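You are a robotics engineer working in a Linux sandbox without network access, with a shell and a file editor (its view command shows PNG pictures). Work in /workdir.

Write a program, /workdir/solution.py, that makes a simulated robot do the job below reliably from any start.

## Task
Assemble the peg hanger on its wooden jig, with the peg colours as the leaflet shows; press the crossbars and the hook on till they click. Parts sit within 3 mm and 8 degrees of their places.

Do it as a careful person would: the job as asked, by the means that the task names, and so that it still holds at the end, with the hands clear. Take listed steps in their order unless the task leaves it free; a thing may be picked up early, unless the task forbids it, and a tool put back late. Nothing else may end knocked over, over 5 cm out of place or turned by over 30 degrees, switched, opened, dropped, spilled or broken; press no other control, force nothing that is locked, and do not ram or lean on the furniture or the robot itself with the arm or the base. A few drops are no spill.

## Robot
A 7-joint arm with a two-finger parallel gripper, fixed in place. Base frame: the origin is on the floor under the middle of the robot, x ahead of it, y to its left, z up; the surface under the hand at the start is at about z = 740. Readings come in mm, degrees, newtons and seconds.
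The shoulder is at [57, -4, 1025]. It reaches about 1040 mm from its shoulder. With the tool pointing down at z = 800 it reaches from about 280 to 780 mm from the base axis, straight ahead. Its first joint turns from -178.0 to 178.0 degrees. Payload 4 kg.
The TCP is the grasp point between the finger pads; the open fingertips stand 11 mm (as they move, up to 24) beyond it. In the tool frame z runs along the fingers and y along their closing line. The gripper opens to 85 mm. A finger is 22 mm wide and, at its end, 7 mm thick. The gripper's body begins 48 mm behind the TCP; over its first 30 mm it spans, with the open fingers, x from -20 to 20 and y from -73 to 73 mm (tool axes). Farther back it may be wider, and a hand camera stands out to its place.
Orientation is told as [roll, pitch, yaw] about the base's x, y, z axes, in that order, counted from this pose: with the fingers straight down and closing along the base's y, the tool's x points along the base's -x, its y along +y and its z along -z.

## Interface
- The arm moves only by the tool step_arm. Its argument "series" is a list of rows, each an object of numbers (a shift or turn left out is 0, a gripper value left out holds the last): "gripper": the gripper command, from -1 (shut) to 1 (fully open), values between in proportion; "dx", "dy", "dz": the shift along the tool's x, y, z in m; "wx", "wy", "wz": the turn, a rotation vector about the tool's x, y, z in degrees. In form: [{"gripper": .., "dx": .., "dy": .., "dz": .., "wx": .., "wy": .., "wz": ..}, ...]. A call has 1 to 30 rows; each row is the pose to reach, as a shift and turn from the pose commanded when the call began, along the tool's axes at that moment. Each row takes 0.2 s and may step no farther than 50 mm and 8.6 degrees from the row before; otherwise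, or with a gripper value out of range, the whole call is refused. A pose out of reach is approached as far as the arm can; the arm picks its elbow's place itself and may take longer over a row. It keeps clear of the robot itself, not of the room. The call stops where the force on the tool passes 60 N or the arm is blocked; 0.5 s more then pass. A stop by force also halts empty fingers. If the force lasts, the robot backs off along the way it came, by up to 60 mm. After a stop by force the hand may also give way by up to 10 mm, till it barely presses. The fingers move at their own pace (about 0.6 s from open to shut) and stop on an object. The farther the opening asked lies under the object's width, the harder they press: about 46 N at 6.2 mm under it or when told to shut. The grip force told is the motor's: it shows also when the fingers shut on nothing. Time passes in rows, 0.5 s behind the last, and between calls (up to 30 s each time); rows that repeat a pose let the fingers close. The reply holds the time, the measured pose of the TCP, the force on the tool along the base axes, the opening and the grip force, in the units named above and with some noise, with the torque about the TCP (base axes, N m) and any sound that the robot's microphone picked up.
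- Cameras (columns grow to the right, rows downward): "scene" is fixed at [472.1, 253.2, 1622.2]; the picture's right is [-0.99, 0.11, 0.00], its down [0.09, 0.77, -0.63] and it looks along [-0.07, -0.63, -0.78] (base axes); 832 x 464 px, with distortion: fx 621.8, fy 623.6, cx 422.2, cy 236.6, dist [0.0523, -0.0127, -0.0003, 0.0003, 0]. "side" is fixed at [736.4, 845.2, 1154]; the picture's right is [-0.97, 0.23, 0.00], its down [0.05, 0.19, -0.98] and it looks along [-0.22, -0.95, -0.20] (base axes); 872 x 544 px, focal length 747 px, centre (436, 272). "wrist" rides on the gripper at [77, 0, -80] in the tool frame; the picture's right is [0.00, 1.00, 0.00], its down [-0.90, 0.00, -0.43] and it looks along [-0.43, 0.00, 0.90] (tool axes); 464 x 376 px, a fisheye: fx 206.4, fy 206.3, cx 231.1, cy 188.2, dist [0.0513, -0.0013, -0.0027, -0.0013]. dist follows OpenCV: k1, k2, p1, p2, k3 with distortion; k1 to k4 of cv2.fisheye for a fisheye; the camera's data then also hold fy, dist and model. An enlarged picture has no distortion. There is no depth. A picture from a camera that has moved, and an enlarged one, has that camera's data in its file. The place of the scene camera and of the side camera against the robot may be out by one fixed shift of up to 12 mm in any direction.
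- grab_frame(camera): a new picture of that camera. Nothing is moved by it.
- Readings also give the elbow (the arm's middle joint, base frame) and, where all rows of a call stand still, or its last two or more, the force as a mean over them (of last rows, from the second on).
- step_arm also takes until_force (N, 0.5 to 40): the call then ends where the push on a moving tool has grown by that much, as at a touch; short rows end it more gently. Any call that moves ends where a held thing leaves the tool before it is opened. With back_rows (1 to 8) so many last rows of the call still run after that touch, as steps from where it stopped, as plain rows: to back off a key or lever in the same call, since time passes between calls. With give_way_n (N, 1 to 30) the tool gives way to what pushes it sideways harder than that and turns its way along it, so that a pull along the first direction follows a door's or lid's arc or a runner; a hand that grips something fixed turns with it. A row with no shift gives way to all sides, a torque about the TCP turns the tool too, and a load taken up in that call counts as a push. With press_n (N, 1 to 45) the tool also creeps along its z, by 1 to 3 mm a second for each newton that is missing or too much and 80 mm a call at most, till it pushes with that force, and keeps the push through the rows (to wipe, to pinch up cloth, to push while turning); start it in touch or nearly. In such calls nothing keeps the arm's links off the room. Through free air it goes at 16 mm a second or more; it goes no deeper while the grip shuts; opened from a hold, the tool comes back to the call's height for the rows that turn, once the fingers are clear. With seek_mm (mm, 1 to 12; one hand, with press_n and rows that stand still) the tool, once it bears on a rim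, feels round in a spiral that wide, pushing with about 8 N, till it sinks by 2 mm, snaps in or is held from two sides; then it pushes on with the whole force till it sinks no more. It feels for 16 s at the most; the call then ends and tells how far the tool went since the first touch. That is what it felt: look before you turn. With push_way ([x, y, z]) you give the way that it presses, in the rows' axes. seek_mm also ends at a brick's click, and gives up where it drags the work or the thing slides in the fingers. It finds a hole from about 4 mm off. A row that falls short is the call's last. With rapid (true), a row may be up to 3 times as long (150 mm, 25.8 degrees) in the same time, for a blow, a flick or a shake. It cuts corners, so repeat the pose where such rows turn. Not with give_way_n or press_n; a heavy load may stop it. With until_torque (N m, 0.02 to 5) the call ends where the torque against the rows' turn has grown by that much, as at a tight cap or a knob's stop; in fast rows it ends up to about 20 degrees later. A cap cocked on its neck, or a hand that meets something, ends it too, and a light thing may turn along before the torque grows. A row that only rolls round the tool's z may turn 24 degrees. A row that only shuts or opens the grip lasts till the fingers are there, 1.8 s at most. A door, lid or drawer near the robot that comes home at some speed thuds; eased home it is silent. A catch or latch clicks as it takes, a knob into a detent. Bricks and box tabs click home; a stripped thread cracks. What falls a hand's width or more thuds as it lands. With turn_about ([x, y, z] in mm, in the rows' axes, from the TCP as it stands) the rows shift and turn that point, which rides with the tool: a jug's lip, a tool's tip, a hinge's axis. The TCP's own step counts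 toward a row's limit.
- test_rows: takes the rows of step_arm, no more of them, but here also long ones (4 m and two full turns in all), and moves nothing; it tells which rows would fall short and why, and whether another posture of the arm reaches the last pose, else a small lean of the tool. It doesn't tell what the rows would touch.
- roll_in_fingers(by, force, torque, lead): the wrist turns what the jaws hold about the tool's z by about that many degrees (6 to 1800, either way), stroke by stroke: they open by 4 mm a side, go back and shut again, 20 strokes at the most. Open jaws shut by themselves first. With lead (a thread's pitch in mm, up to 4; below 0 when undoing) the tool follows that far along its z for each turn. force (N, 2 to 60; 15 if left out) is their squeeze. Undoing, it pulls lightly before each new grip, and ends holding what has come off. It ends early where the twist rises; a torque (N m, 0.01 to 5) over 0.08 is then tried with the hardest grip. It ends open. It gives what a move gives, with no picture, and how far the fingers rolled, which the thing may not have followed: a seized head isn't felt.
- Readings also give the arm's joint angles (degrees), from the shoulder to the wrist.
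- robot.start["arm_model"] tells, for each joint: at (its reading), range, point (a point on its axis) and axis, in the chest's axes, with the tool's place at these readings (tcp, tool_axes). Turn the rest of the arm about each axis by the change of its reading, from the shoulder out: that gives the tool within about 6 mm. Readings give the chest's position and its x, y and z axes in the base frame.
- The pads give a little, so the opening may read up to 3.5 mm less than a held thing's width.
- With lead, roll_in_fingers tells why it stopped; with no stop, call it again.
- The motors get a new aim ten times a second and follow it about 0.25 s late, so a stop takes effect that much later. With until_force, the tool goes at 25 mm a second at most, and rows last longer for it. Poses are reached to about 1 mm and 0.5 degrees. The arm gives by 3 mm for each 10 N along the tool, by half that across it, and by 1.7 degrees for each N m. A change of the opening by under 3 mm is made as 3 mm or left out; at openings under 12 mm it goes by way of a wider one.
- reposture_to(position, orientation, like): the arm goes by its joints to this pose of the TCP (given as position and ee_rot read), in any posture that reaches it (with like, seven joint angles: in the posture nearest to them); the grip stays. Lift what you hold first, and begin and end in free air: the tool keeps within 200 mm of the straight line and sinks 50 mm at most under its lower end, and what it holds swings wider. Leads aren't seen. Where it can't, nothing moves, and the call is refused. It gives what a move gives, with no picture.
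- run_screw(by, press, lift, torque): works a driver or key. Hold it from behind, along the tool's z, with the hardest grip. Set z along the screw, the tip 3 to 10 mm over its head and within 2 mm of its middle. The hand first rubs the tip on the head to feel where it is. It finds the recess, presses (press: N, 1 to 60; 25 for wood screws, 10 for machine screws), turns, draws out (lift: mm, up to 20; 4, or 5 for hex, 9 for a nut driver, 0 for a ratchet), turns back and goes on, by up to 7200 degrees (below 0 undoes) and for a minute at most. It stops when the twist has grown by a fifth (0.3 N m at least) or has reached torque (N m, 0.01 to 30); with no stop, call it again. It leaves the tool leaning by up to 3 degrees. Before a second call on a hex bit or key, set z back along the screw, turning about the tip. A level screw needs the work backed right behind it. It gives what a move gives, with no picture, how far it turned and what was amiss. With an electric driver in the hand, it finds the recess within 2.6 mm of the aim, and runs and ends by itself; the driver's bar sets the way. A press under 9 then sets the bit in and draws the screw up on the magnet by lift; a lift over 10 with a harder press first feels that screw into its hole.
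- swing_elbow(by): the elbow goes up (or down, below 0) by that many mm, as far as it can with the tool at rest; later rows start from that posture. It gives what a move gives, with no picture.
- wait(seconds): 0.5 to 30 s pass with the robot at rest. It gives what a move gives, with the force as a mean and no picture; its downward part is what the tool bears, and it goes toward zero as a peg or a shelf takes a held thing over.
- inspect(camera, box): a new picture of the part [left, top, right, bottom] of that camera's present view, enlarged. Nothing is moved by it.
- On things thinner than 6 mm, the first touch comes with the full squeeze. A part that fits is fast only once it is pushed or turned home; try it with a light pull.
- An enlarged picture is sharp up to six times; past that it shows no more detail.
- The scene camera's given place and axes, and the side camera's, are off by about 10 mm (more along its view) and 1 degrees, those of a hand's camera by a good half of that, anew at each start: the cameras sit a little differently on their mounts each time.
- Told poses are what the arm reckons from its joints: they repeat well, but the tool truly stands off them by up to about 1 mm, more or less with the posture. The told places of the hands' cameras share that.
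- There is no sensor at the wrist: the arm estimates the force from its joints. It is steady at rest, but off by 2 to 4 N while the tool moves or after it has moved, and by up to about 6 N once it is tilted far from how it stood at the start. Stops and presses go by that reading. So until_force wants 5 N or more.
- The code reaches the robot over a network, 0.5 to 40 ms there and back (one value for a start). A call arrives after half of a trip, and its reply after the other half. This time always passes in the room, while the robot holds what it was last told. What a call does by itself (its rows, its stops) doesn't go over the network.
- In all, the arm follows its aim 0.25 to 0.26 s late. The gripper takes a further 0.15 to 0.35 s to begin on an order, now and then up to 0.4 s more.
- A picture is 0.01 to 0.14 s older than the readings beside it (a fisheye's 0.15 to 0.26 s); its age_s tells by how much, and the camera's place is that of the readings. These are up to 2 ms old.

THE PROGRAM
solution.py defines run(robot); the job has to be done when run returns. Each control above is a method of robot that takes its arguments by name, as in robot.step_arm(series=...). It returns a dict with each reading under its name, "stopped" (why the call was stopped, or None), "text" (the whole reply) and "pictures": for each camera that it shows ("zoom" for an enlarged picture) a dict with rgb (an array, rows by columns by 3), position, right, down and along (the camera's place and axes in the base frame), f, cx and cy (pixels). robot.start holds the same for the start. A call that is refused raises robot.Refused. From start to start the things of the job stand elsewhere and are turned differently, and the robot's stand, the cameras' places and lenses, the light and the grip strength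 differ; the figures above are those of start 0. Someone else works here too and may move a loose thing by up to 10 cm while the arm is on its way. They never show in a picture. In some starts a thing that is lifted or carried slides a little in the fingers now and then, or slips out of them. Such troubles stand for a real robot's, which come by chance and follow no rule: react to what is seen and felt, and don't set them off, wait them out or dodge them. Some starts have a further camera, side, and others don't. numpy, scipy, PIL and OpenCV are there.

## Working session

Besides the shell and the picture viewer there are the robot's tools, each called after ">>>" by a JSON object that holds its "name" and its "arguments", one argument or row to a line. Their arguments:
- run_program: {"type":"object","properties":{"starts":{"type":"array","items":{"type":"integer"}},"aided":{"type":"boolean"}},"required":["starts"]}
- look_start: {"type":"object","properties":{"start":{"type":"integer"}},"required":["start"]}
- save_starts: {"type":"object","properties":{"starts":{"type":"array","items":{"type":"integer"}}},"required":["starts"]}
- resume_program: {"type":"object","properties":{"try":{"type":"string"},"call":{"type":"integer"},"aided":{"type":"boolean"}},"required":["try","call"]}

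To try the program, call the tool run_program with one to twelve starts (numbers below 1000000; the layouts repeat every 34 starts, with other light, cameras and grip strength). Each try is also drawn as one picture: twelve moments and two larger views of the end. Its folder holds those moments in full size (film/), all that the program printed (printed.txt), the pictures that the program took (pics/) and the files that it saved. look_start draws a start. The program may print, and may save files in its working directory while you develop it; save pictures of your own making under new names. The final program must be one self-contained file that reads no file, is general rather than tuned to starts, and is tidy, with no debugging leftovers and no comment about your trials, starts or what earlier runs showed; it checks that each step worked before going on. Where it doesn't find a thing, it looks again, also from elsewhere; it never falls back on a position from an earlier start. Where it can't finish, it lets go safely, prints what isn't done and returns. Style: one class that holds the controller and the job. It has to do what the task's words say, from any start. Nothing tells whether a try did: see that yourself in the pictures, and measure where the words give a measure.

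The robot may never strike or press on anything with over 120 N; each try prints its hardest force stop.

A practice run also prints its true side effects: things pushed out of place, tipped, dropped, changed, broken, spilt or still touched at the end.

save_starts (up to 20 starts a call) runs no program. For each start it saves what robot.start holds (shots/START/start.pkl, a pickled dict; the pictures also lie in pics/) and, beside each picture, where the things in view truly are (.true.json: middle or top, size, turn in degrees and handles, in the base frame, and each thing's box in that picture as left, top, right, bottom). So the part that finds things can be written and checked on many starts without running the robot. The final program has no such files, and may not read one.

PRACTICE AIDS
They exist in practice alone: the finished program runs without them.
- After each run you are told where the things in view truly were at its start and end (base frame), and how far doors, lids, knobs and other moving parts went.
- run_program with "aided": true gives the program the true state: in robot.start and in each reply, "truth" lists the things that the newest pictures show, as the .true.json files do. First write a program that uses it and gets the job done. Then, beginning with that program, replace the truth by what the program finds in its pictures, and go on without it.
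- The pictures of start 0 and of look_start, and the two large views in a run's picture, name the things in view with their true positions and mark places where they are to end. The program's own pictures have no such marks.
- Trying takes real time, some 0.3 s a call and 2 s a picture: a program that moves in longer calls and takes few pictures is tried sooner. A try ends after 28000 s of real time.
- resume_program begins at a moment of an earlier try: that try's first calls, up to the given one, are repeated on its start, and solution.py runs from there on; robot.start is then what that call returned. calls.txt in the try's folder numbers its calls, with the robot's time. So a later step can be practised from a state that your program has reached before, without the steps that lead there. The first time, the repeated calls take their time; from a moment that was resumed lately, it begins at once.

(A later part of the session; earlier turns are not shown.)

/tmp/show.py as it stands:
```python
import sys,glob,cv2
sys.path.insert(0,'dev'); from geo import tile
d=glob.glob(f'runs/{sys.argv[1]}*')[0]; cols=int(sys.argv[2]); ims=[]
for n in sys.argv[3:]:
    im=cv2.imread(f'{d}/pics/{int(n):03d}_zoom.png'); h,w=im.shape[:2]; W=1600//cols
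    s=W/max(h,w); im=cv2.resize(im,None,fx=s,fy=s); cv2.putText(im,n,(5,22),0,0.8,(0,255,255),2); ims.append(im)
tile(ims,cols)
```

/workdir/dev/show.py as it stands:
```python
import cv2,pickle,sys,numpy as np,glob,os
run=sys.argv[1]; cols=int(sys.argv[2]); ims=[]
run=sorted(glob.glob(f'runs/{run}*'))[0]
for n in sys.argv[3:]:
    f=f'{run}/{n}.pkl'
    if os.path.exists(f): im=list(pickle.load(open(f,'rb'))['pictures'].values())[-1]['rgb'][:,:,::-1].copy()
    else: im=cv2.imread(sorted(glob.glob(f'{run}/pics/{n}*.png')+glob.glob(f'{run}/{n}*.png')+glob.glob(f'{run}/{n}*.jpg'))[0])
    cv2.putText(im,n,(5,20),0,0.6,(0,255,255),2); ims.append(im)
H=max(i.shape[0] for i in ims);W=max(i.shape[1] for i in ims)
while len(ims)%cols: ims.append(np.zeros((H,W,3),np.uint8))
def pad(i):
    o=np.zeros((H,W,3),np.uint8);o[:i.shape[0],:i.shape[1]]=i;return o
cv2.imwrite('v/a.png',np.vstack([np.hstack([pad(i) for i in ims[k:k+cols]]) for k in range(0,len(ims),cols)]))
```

```bash
cd /workdir; python /tmp/show.py 079_start503 3 16 51 81 110 126 128 130 499 501
```

```text
(no output)
```

View /workdir/v/a.png

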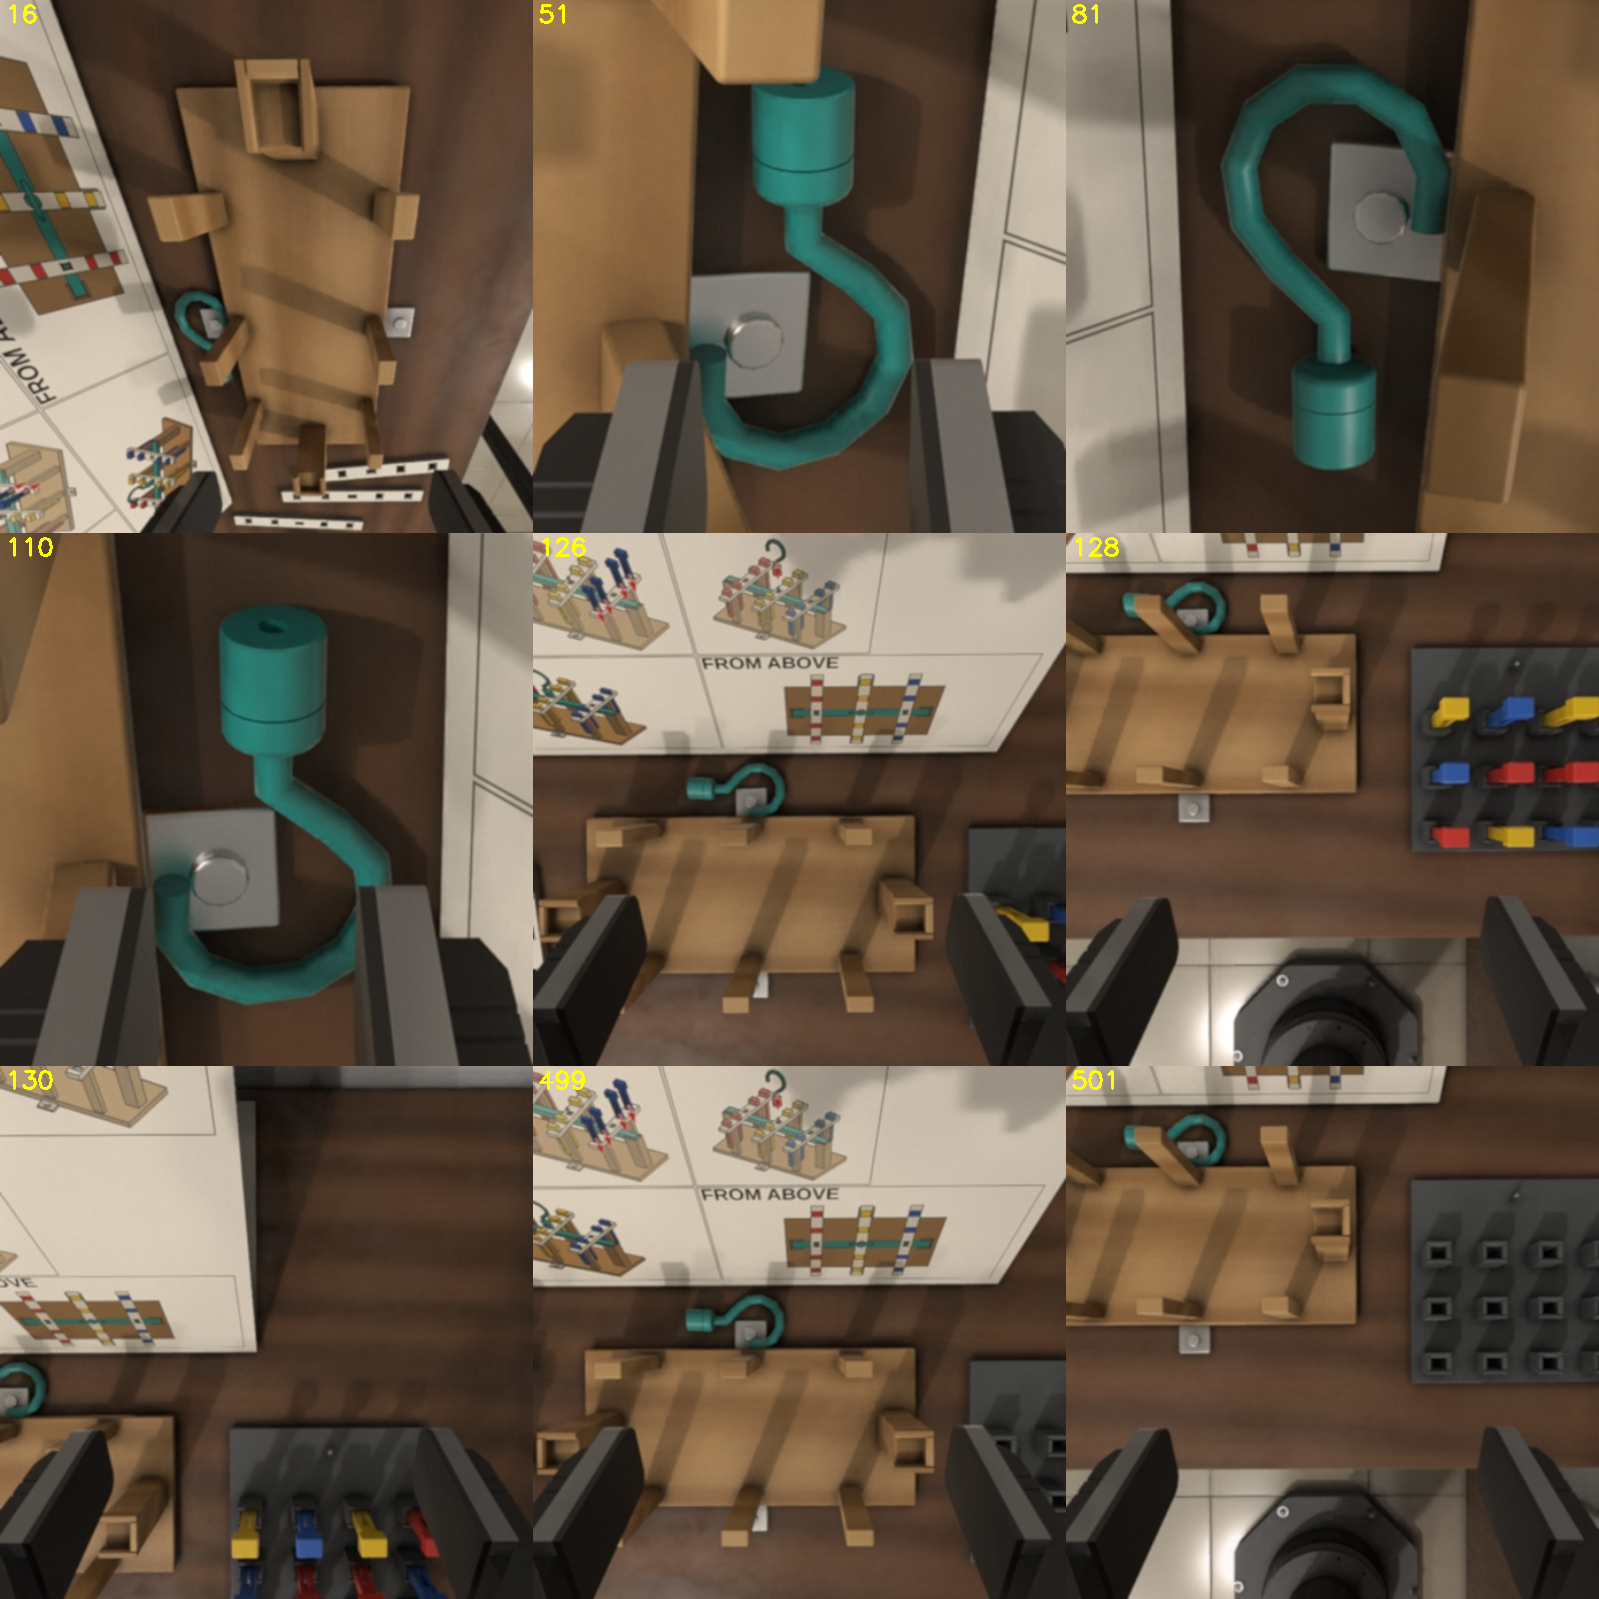

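```bash
cd /workdir; for d in runs/0[4-7]*; do s=${d##*start}; if [ $((s%34)) = 27 ]; then echo == $d; head -5 $d/printed.txt | cut -c1-100; [ -f $d/log.txt ] && grep -m4 -A6 "PICK hook" $d/log.txt | grep -v "^--" | cut -c1-170 | head -16; fi; done; cat dev/t_27.py
```

```text
== runs/046_start401
the fingers have missed the hook
the fingers have missed the hook
TESTDROP spine [225 38 171]
the arm was stopped on its way (test)
TESTDROP crossbar [180 31 114]
#68 PICK hook [70.6 -67.4 7.1][-48.7 -78.4 57.2] site [15 0 56] w 11 side -1 tilt 20 30 0 cost 138 -> [314.2 40.9 9.5][-92.6 24.8 -22.7]
#69  step11 g28 [-10.8 -52.8 103.8] psi 169 lean 20 err [0.1 0.1 -0.3] 0.2 F [0 1 -1] op 28.0  
#70  fit65 hook v1 sup 0.89 [70.9 -67.9 8.7][-48.5 -78.7 56.9] d [0.4 -0.6 1.5] [0.4 -0.2 0.1]
#71  step3  [-6.7 -54.3 96.1] psi 170 lean 20 err [0.6 -0 -0.1] 0.2 F [0 1 0] op 28.0  
#72  step22 uf [13 -58.7 37.7] psi 170 lean 20 err [-2.9 -0.2 6.4] 0.2 F [-2 0 1] op 28.0 stopped in row 20: the force on the tool chan ["stopped in row 20: the force on 
#73  step3  [14.1 -58 38.8] psi 170 lean 20 err [0.9 -0 -0.1] 0.2 F [-2 0 -1] op 28.0  
#74  step3  [13.4 -57.3 38.7] psi 170 lean 20 err [0.2 0.8 -0.2] 0.2 F [-1 0 -1] op 28.0  
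#101 PICK hook [70.5 -71.1 7.6][-50.7 -77.5 54.8] site [15 0 56] w 11 side -1 tilt -4 30 -4 cost 141 -> [332.1 36.1 9.5][-95 -0 -0]
#102  step18 g28 [22.3 -53.9 106.6] psi 167 lean 6 err [-0.1 0.1 -0.2] 0.3 F [0 2 0] op 27.6  
#103  fit131 hook v1 sup 0.81 [70.3 -71.3 7.2][-50.6 -76.7 55] d [-0.2 -0 0.1] [-0.2 0.7 -0.2]
#104  step3  [21.6 -54.9 97.6] psi 167 lean 6 err [0 -0.4 0.5] 0.5 F [0 1 -2] op 27.6  
#105  step23 uf [16.4 -58.3 35.2] psi 166 lean 5 err [0.6 -0.2 6.8] 0.3 F [0 1 2] op 28.0 stopped in row 21: the force on the tool chan ["stopped in row 21: the force on 
#106  step3  [16.9 -56.5 35.4] psi 166 lean 6 err [0.4 1.1 -0.9] 0.4 F [0 0 0] op 27.6  
#107  step3  [16 -57.3 36.3] psi 166 lean 6 err [-0.5 0.3 -0] 0.3 F [0 1 -1] op 27.6  
#134 PICK hook [71.6 -75.8 8.3][-55.2 -76.6 55.6] site [15 0 56] w 11 side 1 tilt 4 30 4 cost 148 -> [314.2 40.9 9.5][-92.6 24.8 -22.7]
#135  step22 g28 [23.6 -56.6 105.1] psi -14 lean 6 err [-0.3 0.2 -0] 0.2 F [-1 1 0] op 27.6  
== runs/048_start401
the crossbar does not click with this face up
no crossbar is to be found
no crossbar is to be found
no crossbar is to be found
no crossbar is to be found
== runs/049_start401
there is no way to take the crossbar
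there is no way to take the crossbar
do:1892 < work:1746 < assemble:1760 < run:1773 < carry_on:1823 SystemError('reached the pegs')
calls 147 cpu 35 clock 971.1
== runs/050_start401
the crossbar does not click with this face up
do:1892 < work:1746 < assemble:1760 < run:1773 < carry_on:1823 SystemError('reached the pegs')
calls 129 cpu 20 clock 825.7
== runs/060_start435
the fingers have missed the hook
no free way for the hand
The hanger is assembled.
calls 497 cpu 166 clock 944.2
#39 PICK hook [46.3 -76.7 9.5][-70.3 -76.8 70.4] site [0 -2 10] w 16 side -1 tilt 0 0 -18 cost 125 -> [323.1 74.2 9.5][-85.3 -49.3 45.1]
#40  step18 g21 [34.2 -49.3 102] psi -175 lean 18 err [0.5 0.3 -0.2] 0.2 F [0 -1 0] op 21.6  
#41  fit63 hook v1 sup 0.68 [46.3 -76.6 9.5][-70.6 -76.4 70] d [0 0.4 0] [0 0 -0.5]
#42  step3  [34.2 -53 92.6] psi -176 lean 18 err [-0.1 -0.6 -0.1] 0.2 F [0 -1 0] op 21.6  
#43  step17 uf [35.7 -70.8 35.4] psi -176 lean 18 err [-0 0.1 -0.2] 0.2 F [0 0 1] op 21.6  
#44  step3 g0 [36.5 -71.3 38.2] psi -176 lean 18 err [0.7 -0.4 2.6] 0.3 F [0 1 3] op 0.0  
#45  step3 g21 [35.3 -70.8 35.2] psi -176 lean 18 err [-0.5 0.1 -0.4] 0.3 F [1 0 0] op 20.8  
#64 PICK hook [47 -81.1 9.5][-72.6 -73.5 67.3] site [0 0 10] w 16 side -1 tilt 4 0 -4 cost 81 -> [323.1 74.2 9.5][-85.3 -49.3 45.1]
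#65  step21 g21 [30.3 -75.9 100.7] psi -179 lean 6 err [-0.2 -1 -0.1] 0.1 F [0 -1 0] op 20.8  
#66  fit122 hook v1 sup 0.70 [47 -81.2 9.5][-72.8 -73.1 67.1] d [0 0.1 0] [0 0.1 -0.4]
#67  step3  [31 -75.3 91] psi -180 lean 6 err [-0.3 0.3 0.2] 0.2 F [0 1 0] op 20.8  
#68  step18 uf [35.7 -79.8 31.2] psi -180 lean 6 err [0.2 -0 0.1] 0.2 F [1 -1 1] op 20.8  
#69  step3 g0 [35.7 -79.8 31.4] psi -180 lean 6 err [0.2 -0 0.3] 0.2 F [0 -1 1] op 15.6  
#70  step7  [35.5 -79.8 71.7] psi -180 lean 6 err [0 -0 0.6] 0.2 F [0 -1 0] op 15.6  
#445 PICK hook [324.5 76.8 9.5][-85.5 -48.7 44.6] site [0 0 10] w 16 side -1 tilt 0 0 0 cost 13 -> [283.1 54.2 9.5][-85.3 -49.3 45.1]
#446  step14 g26 [316.1 82.3 96.3] psi 149 lean 0 err [0.1 0.5 -0.3] 0.2 F [0 0 0] op 26.4  
== runs/070_start469
the fingers have missed the hook
no free way for the hand
the spine is not where it should be
The hanger is assembled.
== runs/079_start503
the fingers have missed the hook
the fingers have missed the hook
the arm was stopped on its way (stopped in row 5: the held thing left the tool; the commanded pose i
there is no way to take the hook
there is no way to take the hook
exec(open('dev/why.py').read().split("if __name__=='__main__':\n    j,steps=world('runs/012_start27'); h=next(x for x in j.things if x.kind is HOOK); print(h.pose.round(2), j.leaflet[:3,3])\n    ob")[0])
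j,steps=world('runs/012_start27'); h=next(x for x in j.things if x.kind is HOOK); ob=j.obstacles(h)
from collections import Counter
for k,s in enumerate(HOOK.sites):
    if k==2 or (k>2 and k%2==0): continue
    C=Counter()
    for side,tilt,(sk,ln) in itertools.product((1,-1),TILTS[:7],TWISTED):
        if abs(ln)>4 and k>1: continue
        g=SimpleNamespace(site=s,side=side,tilt=tilt,skew=sk,lean=ln); t=gripping(h.pose,g)
        w=why(j,t,s.opening-3+0.4*abs(sk),ob,moved(h.pose,HOOK.boxes))
        if w.startswith('way'):
            key=' '.join(w.split()[2:-1]); v=float(w.split()[-1]); C[key]=max(C.get(key,(-99,)),(v,tilt,sk,ln,w.split()[1]))
    print(k,apply(h.pose,s.at).round(),dict(C))
```

```bash
cd /workdir && wc -l src/*.py && cat src/f_handle.py
```

```text
  495 src/a_models.py
  190 src/b_move.py
  237 src/c_see.py
  241 src/d_survey.py
  165 src/e_plan.py
  586 src/f_handle.py
    4 src/z_end.py
 1918 total

    # ------------------------------------------------------------------------------ handling

    def measure(self, thing, spread, reach=5.0, view=None, guess=None):
        """The thing's pose as seen from where the hand is now."""
        guess = thing.pose if guess is None else guess
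        view = view or self.look(apply(guess, thing.kind.points))
        screens = np.vstack([self.obstacles(thing), moved(self.tool, self.body(self.opening))])
        m, support = self.fit(thing.kind, guess, [view], spread, screens, reach)
        if support < 0.4:
            raise Trouble(f"the {thing.kind.name} is not where it should be")
        return m

    def check_hold(self):
        name = self.held.kind.name
        if self.opening < 1.8:
            self.held = None
            raise Trouble(f"the {name} is not in the fingers")
        if not -5.5 < self.opening - self.held_width < 3:
            raise Trouble(f"the {name} is askew in the fingers")

    def measure_grip(self, spread=IN_FINGERS, also=np.zeros((0, 3))):
        """Looks how the held thing sits in the fingers now; the view also takes in other points."""
        self.check_hold()
        kind, expected = self.held.kind, self.tool @ self.grip
        shown = kind.solids[0] if kind is HOOK else kind
        view = self.look(np.vstack([apply(expected, shown.points), also]), 12)
        view.opening -= 2
        axes = frame(self.tool[:3, 3], self.tool[:3, 1], -Z)
        m, support = self.fit(kind, expected, [view], spread, NO_BOXES, 4, axes)
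        if kind is HOOK:  # Too little of it shows to tell which way it may have slid.
            support = 1.4 * support * (distance(m, expected) < 2.5)
        elif support < 0.6:
            pads = apply(self.tool, Z * 20)
            slides = [pose(shift) @ spun(pads, axes[:3, 1] * turn) @ expected
                      for shift in (0 * Z, -8 * Z, 10 * axes[:3, 0], -10 * axes[:3, 0])
                      for turn in (0, -8, 8, -18, 18, -32, 32)]
            fits = [self.fit(kind, slid, [view], SLID, NO_BOXES, 6, axes) for slid in slides]
            best = max(fits, key=lambda result: result[1] - 0.015 * norm(
                apply(result[0] @ inv(expected), pads) - pads))
            if best[1] > support + 0.2:
                m, support = best
        if support < 0.35:
            raise Trouble(f"the {kind.name} cannot be made out in the fingers")
        self.grip = inv(self.tool) @ m
        return view

    def pick(self, thing, plan):
        """Grips and lifts a thing; where the fingers come near its floor, they feel for it."""
        kind, site, tool = thing.kind, plan.site, gripping(thing.kind, thing.pose, plan)
        self.failed_grips.append((thing.pose, tool))
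        self.travel(backed(tool, HOVER), plan.opening)
        thing.pose = self.measure(thing, thing.spread)
        tool = gripping(kind, thing.pose, plan)
        floors = np.vstack([self.obstacles(thing), TABLE])
        doubt = 1.2 if thing.spread is RESTING else 6
        touches = gap(moved(backed(tool, -doubt), finger_boxes(site.width + 1)), floors, 1) < 0
        self.settle(backed(tool, HOVER - 10), 1.2)
        met = self.feel((backed(tool, 10), 5), (backed(tool, -(doubt + 3) * touches), 2))
        short = (inv(self.tool) @ tool)[2, 3]
        if short > 2.5:
            raise Trouble(f"the fingers met something near the {kind.name}")
        if met or touches:
            lift = short + 0.5 + tip_reach(site.width) - tip_reach(plan.opening)
            self.settle(backed(tool, lift * met), 1.0)
        self.set_fingers(0)
        if not max(site.width - 5.5, 3) < self.opening < site.width + 3:
            self.set_fingers(max(plan.opening, self.opening + RELEASE))
            raise Trouble(f"the fingers have missed the {kind.name}")
        self.held, self.held_width = thing, self.opening
        self.grip = held_by(self.tool, thing.pose, site)
        self.move(self.line(self.aim, raised(self.aim, 40), 10))
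        self.check_hold()
        self.failed_grips.pop()

    def let_go(self):
        """Opens the fingers a little and backs away from the held thing."""
        self.held.pose, self.held = self.tool @ self.grip, None
        self.set_fingers(max(self.opening, self.held_width) + RELEASE)
        near, far = backed(self.tool, 12), backed(self.tool, HOVER)
        self.move(self.line(self.aim, near, 6) + self.line(near, far, 20))

    def touch_down(self, target):
        """Takes the held thing to a place and lowers it till it rests on the table."""
        overhang = max(0, -lowest(moved(target, self.held.kind.boxes)))
        tool = target @ inv(self.grip)
        self.travel(raised(tool, 40 + overhang))
        self.check_hold()
        self.feel((raised(tool, 5), 4), (raised(tool, -4), 1.5))
        self.drive(self.line(self.aim, raised(self.tool, -0.3), 20) * 2)

    def set_down(self, target):
        thing = self.held
        self.touch_down(target)
        self.let_go()
        thing.pose, thing.spread = rested(thing.kind, thing.pose, 0), RESTING

    def press(self, most):
        """Pushes down harder and harder till a click is heard or that force is reached."""
        for _ in range(14):
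            if self.clicked or self.push - self.idle_push > most:
                break
            if self.drive([raised(self.aim, -1.5)] + [raised(self.aim, -3)] * 2):
                break
        self.drive(self.line(self.aim, raised(self.tool, -1.5), 8))

    def press_home(self, kind, seat):
        """Pushes a thing down into its seat with the fingertips, hard if it has to click."""
        tools = [backed(frame(apply(seat, Z * kind.shoulder), way, -Z), tip_reach(kind.straddle))
                 for way in (Y, -Y)]
        tool = min(tools, key=lambda m: abs(self.posture(m).roll))
        self.travel(backed(tool, HOVER), kind.straddle)
        self.settle(backed(tool, HOVER - 5), 1.2)
        self.feel((backed(tool, 15 + kind.drop), 5), (backed(tool, -3 if kind.clicks else 1), 2))
        self.press(48 if kind.clicks else 0)
        self.move(self.line(self.aim, backed(tool, HOVER), 20))

    def gauge(self, seat):
        """Touches the crossbar with the held peg, over a post, to learn how low its tip hangs.

        Gives a view of the tip and of the crossbar's end.
        """
        side = np.sign(seat[1, 3])
        spot = raised(pose(Y * (side * POST - seat[1, 3])) @ seat, PEG_SHANK)
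        self.travel(raised(spot, 16) @ inv(self.grip))
        self.measure_grip()
        self.settle(raised(spot, 9) @ inv(self.grip))
        if not self.feel((raised(spot, -12) @ inv(self.grip), 1.5)):
            raise Trouble("the peg does not touch the crossbar")
        peg = self.tool @ self.grip
        ray = peg[:3, 3] - (self.tool @ self.mount)[:3, 3]
        self.grip = inv(self.tool) @ pose(ray * (spot[2, 3] - peg[2, 3]) / ray[2]) @ peg
        self.move(self.line(self.aim, raised(spot, 5) @ inv(self.grip), 8))
        return self.measure_grip(GAUGED, [spot[:3, 3] + Y * side * (BAR_REACH - POST)])

    def aim_at(self, step, seat):
        """Measures the held thing and what it is to go on; gives how far that has shifted."""
        base, view = step.on.thing, None
        if step.kind.drop:
            view = self.gauge(seat)
        else:
            self.travel(raised(seat, step.kind.entry + 16) @ inv(self.grip))
            self.measure_grip()
        return self.measure(base, IN_JIG, 3, view) @ inv(base.pose)

    def lies_level(self, bar, m):
        view = self.look(apply(m, bar.kind.points))
        screens = np.vstack([self.obstacles(bar), moved(self.tool, self.body(self.opening))])
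        m, support = self.fit(bar.kind, m, [view], (0.4, 0.4, 1, 3, 0.1, 0.3), screens, 3)
        return support > 0.4 and slant(m[:3, 2]) < 1.6

    def seek(self):
        """Feels round on a rim for the opening; tells whether the held thing has sunk in."""
        rim = self.tool[2, 3]
        self.drive([self.aim] * 2, press_n=9, seek_mm=3)
        return self.tool[2, 3] < rim - 2

    def insert(self, step, seat):
        """Brings the held thing into its seat, aiming anew each time that it meets a rim.

        A push on the rim of an outer hole would tip the hanger over long before it is felt,
        so there the crossbar is looked at as soon as the peg's tip is in.
        """
        kind, base = step.kind, step.on.thing

        def tool(height):
            return raised(target, height) @ inv(self.grip)

        def enters():
            if abs(seat[1, 3]) > POST:
                return all(not self.feel((tool(kind.entry - depth), 1.2))
                           and self.lies_level(base, shift @ base.pose) for depth in (1.4, 3.6))
            return not self.feel((tool(kind.entry - 4), 1.2)) or (kind.clicks and self.seek())

        for miss in ((0, 0), (0, 0), (1, 0), (-1, 0), (0, 1), (0, -1)):
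            shift = self.aim_at(step, seat)
            target = pose((*miss, 0)) @ shift @ seat
            self.settle(tool(kind.entry + 4), 1.0)
            self.clicked = False
            if enters():
                target[:2, 3] = (self.tool @ self.grip)[:2, 3] if kind.clicks else target[:2, 3]
                height = min(kind.drop + 5, (self.tool @ self.grip)[2, 3] - target[2, 3])
                self.feel((tool(height), 3), (tool(kind.drop or -2.5), 1.5))
                if self.clicked or (self.tool @ self.grip)[2, 3] - target[2, 3] < kind.drop + 4.5:
                    return target
            self.move(self.line(self.aim, tool(kind.entry + 16), 3))
        raise Trouble(f"the {kind.name} does not go into its seat")

    def shove(self, thing, start, end, place):
        """Makes a stroke against a thing, comes back the same way and finds the thing again."""
        self.travel(backed(start, REACH_IN), None if self.held else 0)
        self.settle(backed(start, REACH_IN - 10), 1.2)
        if not self.feel((start, 4)):
            self.feel((end, 3))
            self.move(self.line(self.aim, start, 8))
        self.move(self.line(self.aim, backed(start, REACH_IN), 10))
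        self.forget(thing)
        self.search(thing.kind, self.close_ups(place))
        if self.missing(thing.kind):
            raise Trouble(f"the {thing.kind.name} is out of sight")
        return self.things[-1]

    def take_rake(self):
        """Takes a standing peg by its head, to reach with it where the fingers cannot.

        If none is left, one is borrowed from the hanger and stood on the table.
        """
        options = [(grip, thing) for thing in self.things
                   if thing.kind.drop and not thing.seated and slant(thing.pose[:3, 2]) < 3
                   for grip in self.grips(thing, thing.pose, SQUARE)
                   if grip.tilt == 0 and grip.site.depth == 6.5]
        lenders = [step for step in self.steps if step.kind.drop and step.thing
                   and abs(step.seat[1, 3]) < POST and not self.hanger]
        if options:
            grip, thing = min(options, key=lambda option: option[0].cost + option[1].pose[2, 3])
            self.pick(thing, grip)
        elif lenders:
            peg, lenders[-1].thing = lenders[-1].thing, None
            peg.seated, peg.spread = False, STANDING
            self.move_aside(peg)

    def can_grip(self, thing):
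        return any(self.grips(thing, thing.pose, twists) for twists in (SQUARE, TWISTED))

    def shove_free(self, thing):
        """Shoves a thing till it can be gripped; gives it as it is found then."""
        for _ in range(8):
            if self.can_grip(thing):
                break
            if self.held:
                self.measure_grip()
            stroke = self.best_stroke(thing)
            if stroke:
                thing = self.shove(thing, *stroke)
            elif self.held:
                break
            else:
                self.take_rake()
        if self.held:
            self.put_away()
        return thing

    def put_away(self):
        """Lays the held thing down in a free place, or else where it came from."""
        thing, obstacles, opening = self.held, self.obstacles(), self.opening + RELEASE

        def cost(option):
            tool = option[0] @ inv(self.grip)
            strains = [self.strain(raised(tool, height), opening, obstacles, NO_BOXES)
                       for height in (0, 8, 40)]
            return (np.minimum(strains, 200).sum() + 4 * slant(tool[:3, 2], -Z)
                    + 1000 * (not self.reaches(tool)) + option[1])

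        options = [option for rest in thing.kind.rests for option in self.stopovers(thing, rest)]
        self.held_width = self.opening
        self.set_down(min(options, key=cost)[0] if options else thing.pose)

    # ------------------------------------------------------------------------------ the job

    @staticmethod
    def steps_for(colours):
        """The leaflet's steps: the kind of part, its seat and the step that it builds on."""
        jig = SimpleNamespace(thing=new_thing(JIG, np.eye(4), RESTING))
        spine = new_step(SPINE, pose(Z * CRADLE_FLOOR), jig)
        level = CRADLE_FLOOR + SPINE_HEIGHT
        bars = {x: new_step(CROSSBAR, pose((x, 0, level), Z * 90), spine) for x in BAR_PLACES}
        pegs = [new_step(kind, pose((x, y, level + BAR_HEIGHT - PEG_SHANK)), bars[x])
                for (x, y), kind in sorted(colours.items(), key=lambda item: (
                    list(PEGS).index(item[1].colour), item[0][1]))]
        return [spine, *bars.values(), *pegs, new_step(HOOK, pose(Z * (level + BAR_HEIGHT)), spine)]

    @staticmethod
    def seats(step):
        return [(raised(step.seat, step.kind.drop) @ turn, 0) for turn in step.kind.likes]

    def move_aside(self, thing, seats=None):
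        """Puts a thing in a free place, if possible one from which it can go on to its seat."""
        thing = self.shove_free(thing)
        grips = self.grips(thing, thing.pose, SQUARE)
        if not grips or grips[0].cost > 30:
            grips = cheapest_first(grips + self.grips(thing, thing.pose, TWISTED))
        rests, roll = thing.kind.rests, 90 * round(np.arctan2(*thing.pose[2, 1:3]) / (np.pi / 2))
        if roll and not thing.kind.small:  # Let go on an edge, it tips onto the next face.
            rests, seats = [pose(Z * 8, X * (roll - 52 * np.sign(roll)))], None
        for goals in (seats, None):
            plan = self.detour(thing, grips, goals, rests)
            if plan:
                self.pick(thing, plan)
                return self.set_down(plan.target)
        self.failed_grips += [(thing.pose, gripping(thing.kind, thing.pose, g)) for g in grips[:1]]
        raise Trouble(f"there is no way to take the {thing.kind.name}")

    def turn_over(self, bar):
        """Lays a crossbar on the table, takes it by one end and turns it over like a page.

        The hand swings it past upright; the rest of the way it stands on its foot and pivots in
        the fingers.
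        """
        def lowered(turn, degrees):
            return (turn.target @ spun(X * BAR_REACH, Y * degrees)
                    @ spun(turn.site.at, Y * -1.8 * degrees) @ inv(turn.hold))

        flat, obstacles, ways = self.stopovers(bar, np.eye(4)), self.obstacles(bar), []
        leaning = [(m @ PAST_UPRIGHT, handicap) for m, handicap in flat]
        for plan in self.plans(bar, self.grips(bar, bar.pose, SQUARE), flat):
            ends = [grip for grip in self.grips(bar, plan.target, SQUARE)
                    if grip.site.at[0] < -POST]
            for turn in self.plans(bar, ends, leaning):
                strain = self.strain(lowered(turn, 60), turn.opening, obstacles, NO_BOXES)
                ways += [(plan.cost + turn.cost + strain, plan, turn)] * bool(strain < np.inf)
        if not ways:
            raise Trouble("there is no room to turn the crossbar over")
        _, plan, turn = min(ways, key=lambda way: way[0])
        self.pick(bar, plan)
        self.set_down(plan.target)
        self.pick(bar, turn)
        self.touch_down(turn.target)
        self.feel(*[(lowered(turn, degrees), 4) for degrees in range(5, 61, 5)])
        self.let_go()

    def fetch(self, step):
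        """Picks up a part, by way of the table if it lies the wrong way; gives its seat."""
        kind, seats = step.kind, self.seats(step)
        for _ in range(4):
            loose = [thing for thing in self.things if thing.kind is kind and not thing.seated]
            if not loose:
                raise Trouble(f"no {kind.name} is to be found")
            ways = [(plan, thing) for thing in loose
                    for plan in self.direct(thing, thing.pose, seats)]
            if ways:
                plan, thing = min(ways, key=lambda way: way[0].cost + 2 * room_to_hanger(way[1]))
                self.pick(thing, plan)
                return raised(plan.target, -kind.drop)
            self.move_aside(loose[0], seats)
        raise Trouble(f"the {kind.name} cannot be turned the right way")

    def height_over(self, thing, place):
        return self.measure(thing, SEATED, guess=place)[2, 3] - place[2, 3]

    def do(self, step):
        """Carries out a step and makes sure, by its click or by a look, that its part is home."""
        kind, seat = step.kind, self.fetch(step)
        thing, place, seen_home = self.held, self.insert(step, seat), False
        try:
            if not kind.drop:
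                self.press(kind.push * (norm(self.grip[:2, 3]) < 30))
            if kind is HOOK and not self.clicked:
                raise Trouble("the hook does not click")
            self.let_go()
            if not self.clicked:
                seen_home = self.height_over(thing, place) < 3 and not kind.clicks
                if not seen_home and (kind.clicks or kind.drop):
                    self.press_home(kind, place)
                    seen_home = not kind.clicks and self.height_over(thing, place) < 4.5
        finally:
            if self.clicked or seen_home:
                thing.pose, thing.seated, step.thing = seat, True, thing
        if not step.thing and kind is CROSSBAR and self.height_over(thing, place) < 2:
            self.turn_over(thing)
            raise Trouble("the crossbar does not click with this face up")
        if not step.thing:
            raise Trouble(f"the {kind.name} is not home")

    def check_pin(self, step):
        """Looks from the side for the spine's pin; a spine on its back is taken out again."""
        foot, tip = apply(step.seat, [Z * SPINE_HEIGHT, Z * 26])
        view = self.look_from(tip + (0, -115, 140), 90, -10, [foot, tip])
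        self.screen([view], NO_BOXES)
        shows = self.evidence([view], SPINE.colour, space(foot - 4 * X, tip + 4 * X, (1, 1, 16)))
        if shows[1].max() < shows[0].max() - 0.5:
            spine, step.thing = step.thing, None
            spine.seated, spine.pose = False, step.seat @ spun(Z * SPINE_HEIGHT / 2, X * 180)
            self.move_aside(spine)
            raise Trouble("the spine was on its back")

    def join(self, spine):
        """Lets the seated parts count as one thing, the hanger."""
        riders = [thing for thing in self.things if thing.seated and thing is not spine]
        self.hanger = new_thing(hanger_shape(spine, riders), spine.pose, RESTING)
        self.things = [thing for thing in self.things if not thing.seated] + [self.hanger]

    def unjoin(self):
        """Lets the hanger count as its parts in their seats again."""
        if self.hanger:
            self.forget(self.hanger)
            self.things += [self.steps[0].thing, *self.hanger.kind.riders]
            self.hanger = None

    def park_hanger(self, step):
        """Lifts the hanger out of the jig and onto the table, where it makes room first."""
        def in_the_way(berth):
            return [thing for thing in loose if gap(moved(thing.pose, thing.kind.boxes), berth) < 0]

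        self.join(step.thing)
        loose = self.things[:-1]
        berths = [moved(m, grown(HANGER, 12))
                  for m, _ in self.stopovers(self.hanger, np.eye(4), loose)]
        self.kept_free = min(berths, key=lambda berth: len(in_the_way(berth)), default=NO_BOXES)
        try:
            for thing in in_the_way(self.kept_free):
                self.move_aside(thing)
        finally:
            self.kept_free = NO_BOXES
        self.move_aside(self.hanger, [(step.seat, 0)])
        self.parked = True

    def put_back(self, step):
        """Finds the hanger and sets it into the jig, the way round that its parts' colours ask."""
        def colours_fit(m):
            return sum(self.evidence(views, other.kind.colour, SimpleNamespace(
                origin=m @ inv(step.seat) @ other.seat @ pose(other.kind.on[0]),
                step=(1, 1, 4), size=(1, 1, 14 if other.kind.drop else 1)
            )).max() for other in telling)

        telling = [other for other in self.steps if other.kind is CROSSBAR and other.thing]
        if len(telling) == len(BAR_PLACES):
            telling = [other for other in self.steps if other.kind.drop]
        kind, views = self.hanger.kind, self.overview()
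        self.forget(self.hanger)
        self.search(kind, views)
        if self.missing(kind):
            self.things.append(self.hanger)
            raise Trouble("the hanger is not to be seen")
        self.hanger = self.things[-1]
        self.hanger.pose = max((self.hanger.pose @ turn for turn in SPINE.likes), key=colours_fit)
        self.find_parts(views)
        self.do(new_step(kind, step.seat, step.on))

    def hanger_views(self):
        return [self.look_from(*stance, corners(HANGER)[0]) for stance in (
            ((-70, 30, 345), 0, 15), ((0, 20, 345), 90, 20), ((70, 30, 345), 180, 15))]

    def best_fit(self, thing, views, guesses, reaches):
        """The best supported pose for a part of the hanger, and that support."""
        screens = self.obstacles(thing, *(other for other in self.things if not other.seated))
        return max((self.fit(thing.kind, guess, views, LOOSE, screens, reach)
                    for guess in guesses for reach in reaches), key=lambda result: result[1])

    def in_place(self, thing, views, least_support, most_error=2.5):
        m, support = self.best_fit(thing, views, [thing.pose], (3,) if thing.kind.drop else (3, 8))
        errors = (apply(m, thing.kind.on) - apply(thing.pose, thing.kind.on)) * (1, 1, 0.6)
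        return support > least_support and norm(errors, axis=1).mean() < most_error

    def unstick(self, peg, views):
        """Sets a peg upright if it sticks high in its hole; tells whether it did stick."""
        hole = apply(peg.pose, Z * (PEG_SHANK - BAR_HEIGHT / 2))
        guesses = [spun(hole, axis * height / 3) @ raised(peg.pose, height)
                   for height in (15, 32, 48) for axis in (0 * X, X, -X, Y, -Y)]
        m, support = self.best_fit(peg, views, guesses, (6,))
        if support < 0.6:
            return False
        for way, width in sorted([(X, 16), (Y, 12)], key=lambda pinch: -abs(pinch[0] @ m[:3, 2])):
            tools = [backed(frame(hole + Z * 19, side, -Z), tip_reach(0)) for side in (way, -way)]
            tool = min(tools, key=lambda m: self.strain(m, 60, self.obstacles(), NO_BOXES))
            self.travel(backed(tool, HOVER), 60)
            self.settle(backed(tool, HOVER - 10), 1.2)
            if not self.feel((tool, 5)):
                self.set_fingers(width + 2.5)
                self.set_fingers(60)
            self.move(self.line(self.aim, backed(tool, HOVER), 20))
        return True

    def review_pegs(self, views):
        """Notes which pegs are home."""
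        for step in self.steps:
            if not (step.kind.drop and step.on.thing):
                continue
            peg = step.thing or new_thing(step.kind, step.seat, RESTING)
            limits = (0.35, 5) if step.thing else (0.5, 3)
            if not self.in_place(peg, views, *limits) and self.unstick(peg, views):
                views = self.hanger_views()
            peg.seated = self.in_place(peg, views, *limits)
            if peg.seated and not step.thing:
                self.things.append(peg)
            elif step.thing and not peg.seated:
                print(f"a {step.kind.name} is out of its seat")
            step.thing = peg if peg.seated else None

    def review(self):
        """Looks at the hanger from several sides and sets it right."""
        spine, self.parked = self.steps[0].thing, False
        bars = [step.thing for step in self.steps if step.kind is CROSSBAR and step.thing]
        if not spine:
            return
        for _ in range(4):
            self.unjoin()
            views = self.hanger_views()
            borne_out = any(self.in_place(bar, views, 0.35) for bar in bars)
            if self.in_place(spine, views, 0.35 if borne_out else 0.7):
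                return self.review_pegs(views)
            if not bars:
                print("the spine is out of its seat")
                spine.seated, self.steps[0].thing = False, None
                return
            self.join(spine)
            self.put_back(self.steps[0])
        raise Trouble("the hanger is out of the jig")

    def free_hand(self):
        """Gets the hand out of touch, and empty."""
        rise = np.clip(260 - self.tool[2, 3], 0, 60)
        self.move(self.line(self.aim, self.drawn_in(raised(self.tool, rise)), 10))
        if self.held and self.opening > 1.8:
            self.put_away()
        self.held = None

    def lower_and_let_go(self):
        """Lowers what is still held straight down till it rests on something."""
        if self.held:
            self.feel((raised(self.tool, -self.tool[2, 3]), 5))
            self.let_go()

    def clear_jig(self, step):
        """Moves a step's parts away from the jig; the hanger is lifted off one that it covers."""
        spine, first_bar = self.steps[:2]
        for thing in list(self.things):
            if thing.kind is step.kind and not thing.seated and room_to_hanger(thing) < 25:
                deep = step.tries % 2 == (self.floor_under(middle_of(thing)) > 7)
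                if first_bar.thing and deep and not (self.hanger or self.can_grip(thing)):
                    self.park_hanger(spine)
                self.move_aside(thing, self.seats(step))
        if self.hanger:
            self.review()
            self.survey()

    def work(self):
        """Does what is still to do; a peg that gives trouble is left till last."""
        spine, hook = self.steps[0], self.steps[-1]
        if not spine.thing and hook.tries < 3:
            hook.tries += 1
            self.clear_jig(hook)
        while True:
            left = [step for step in self.steps
                    if not step.thing and (step.tries < TRIES or not step.kind.drop)]
            step = min(left, key=lambda s: s.kind.drop > 0 and s.tries > TRIES - 4, default=None)
            if not step or step.tries >= TRIES:
                return
            step.tries += 1
            if step.kind.small:
                self.clear_jig(step)
            self.do(step)
            if step is spine and step.tries > 1:
                self.check_pin(step)

    def assemble(self):
        """Does the job, taking stock anew after each setback; tells whether all is in place."""
        for setbacks in range(SETBACKS):
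            try:
                if setbacks:
                    self.free_hand()
                if self.steps:
                    if not self.parked:
                        self.review()
                    self.survey()
                else:
                    self.find_jig()
                    self.survey()
                    self.steps = self.steps_for(self.read_leaflet())
                self.work()
                self.review()
            except (Trouble, self.robot.Refused) as trouble:
                print(trouble)
                if self.steps or setbacks < 2:
                    continue
                return False
            left = [step for step in self.steps if not step.thing]
            given_up = [step.tries >= TRIES for step in left]
            if all(given_up) or (given_up[0] and not left[0].kind.drop):
                return not left
        return False

    def run(self):
        """Does the job; if that fails, it says what is left and lets go safely."""
        try:
            if self.assemble():
                print("The hanger is assembled.")
                return
        except Exception as error:
            print("an unforeseen error:", repr(error))
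        left = [step.kind.name for step in self.steps if not step.thing]
        print("Not done:", ", ".join(left) or "the hanger as a whole")
        for release in (self.free_hand, self.lower_and_let_go):
            try:
                release()
            except (Trouble, self.robot.Refused) as trouble:
                print(trouble)
```

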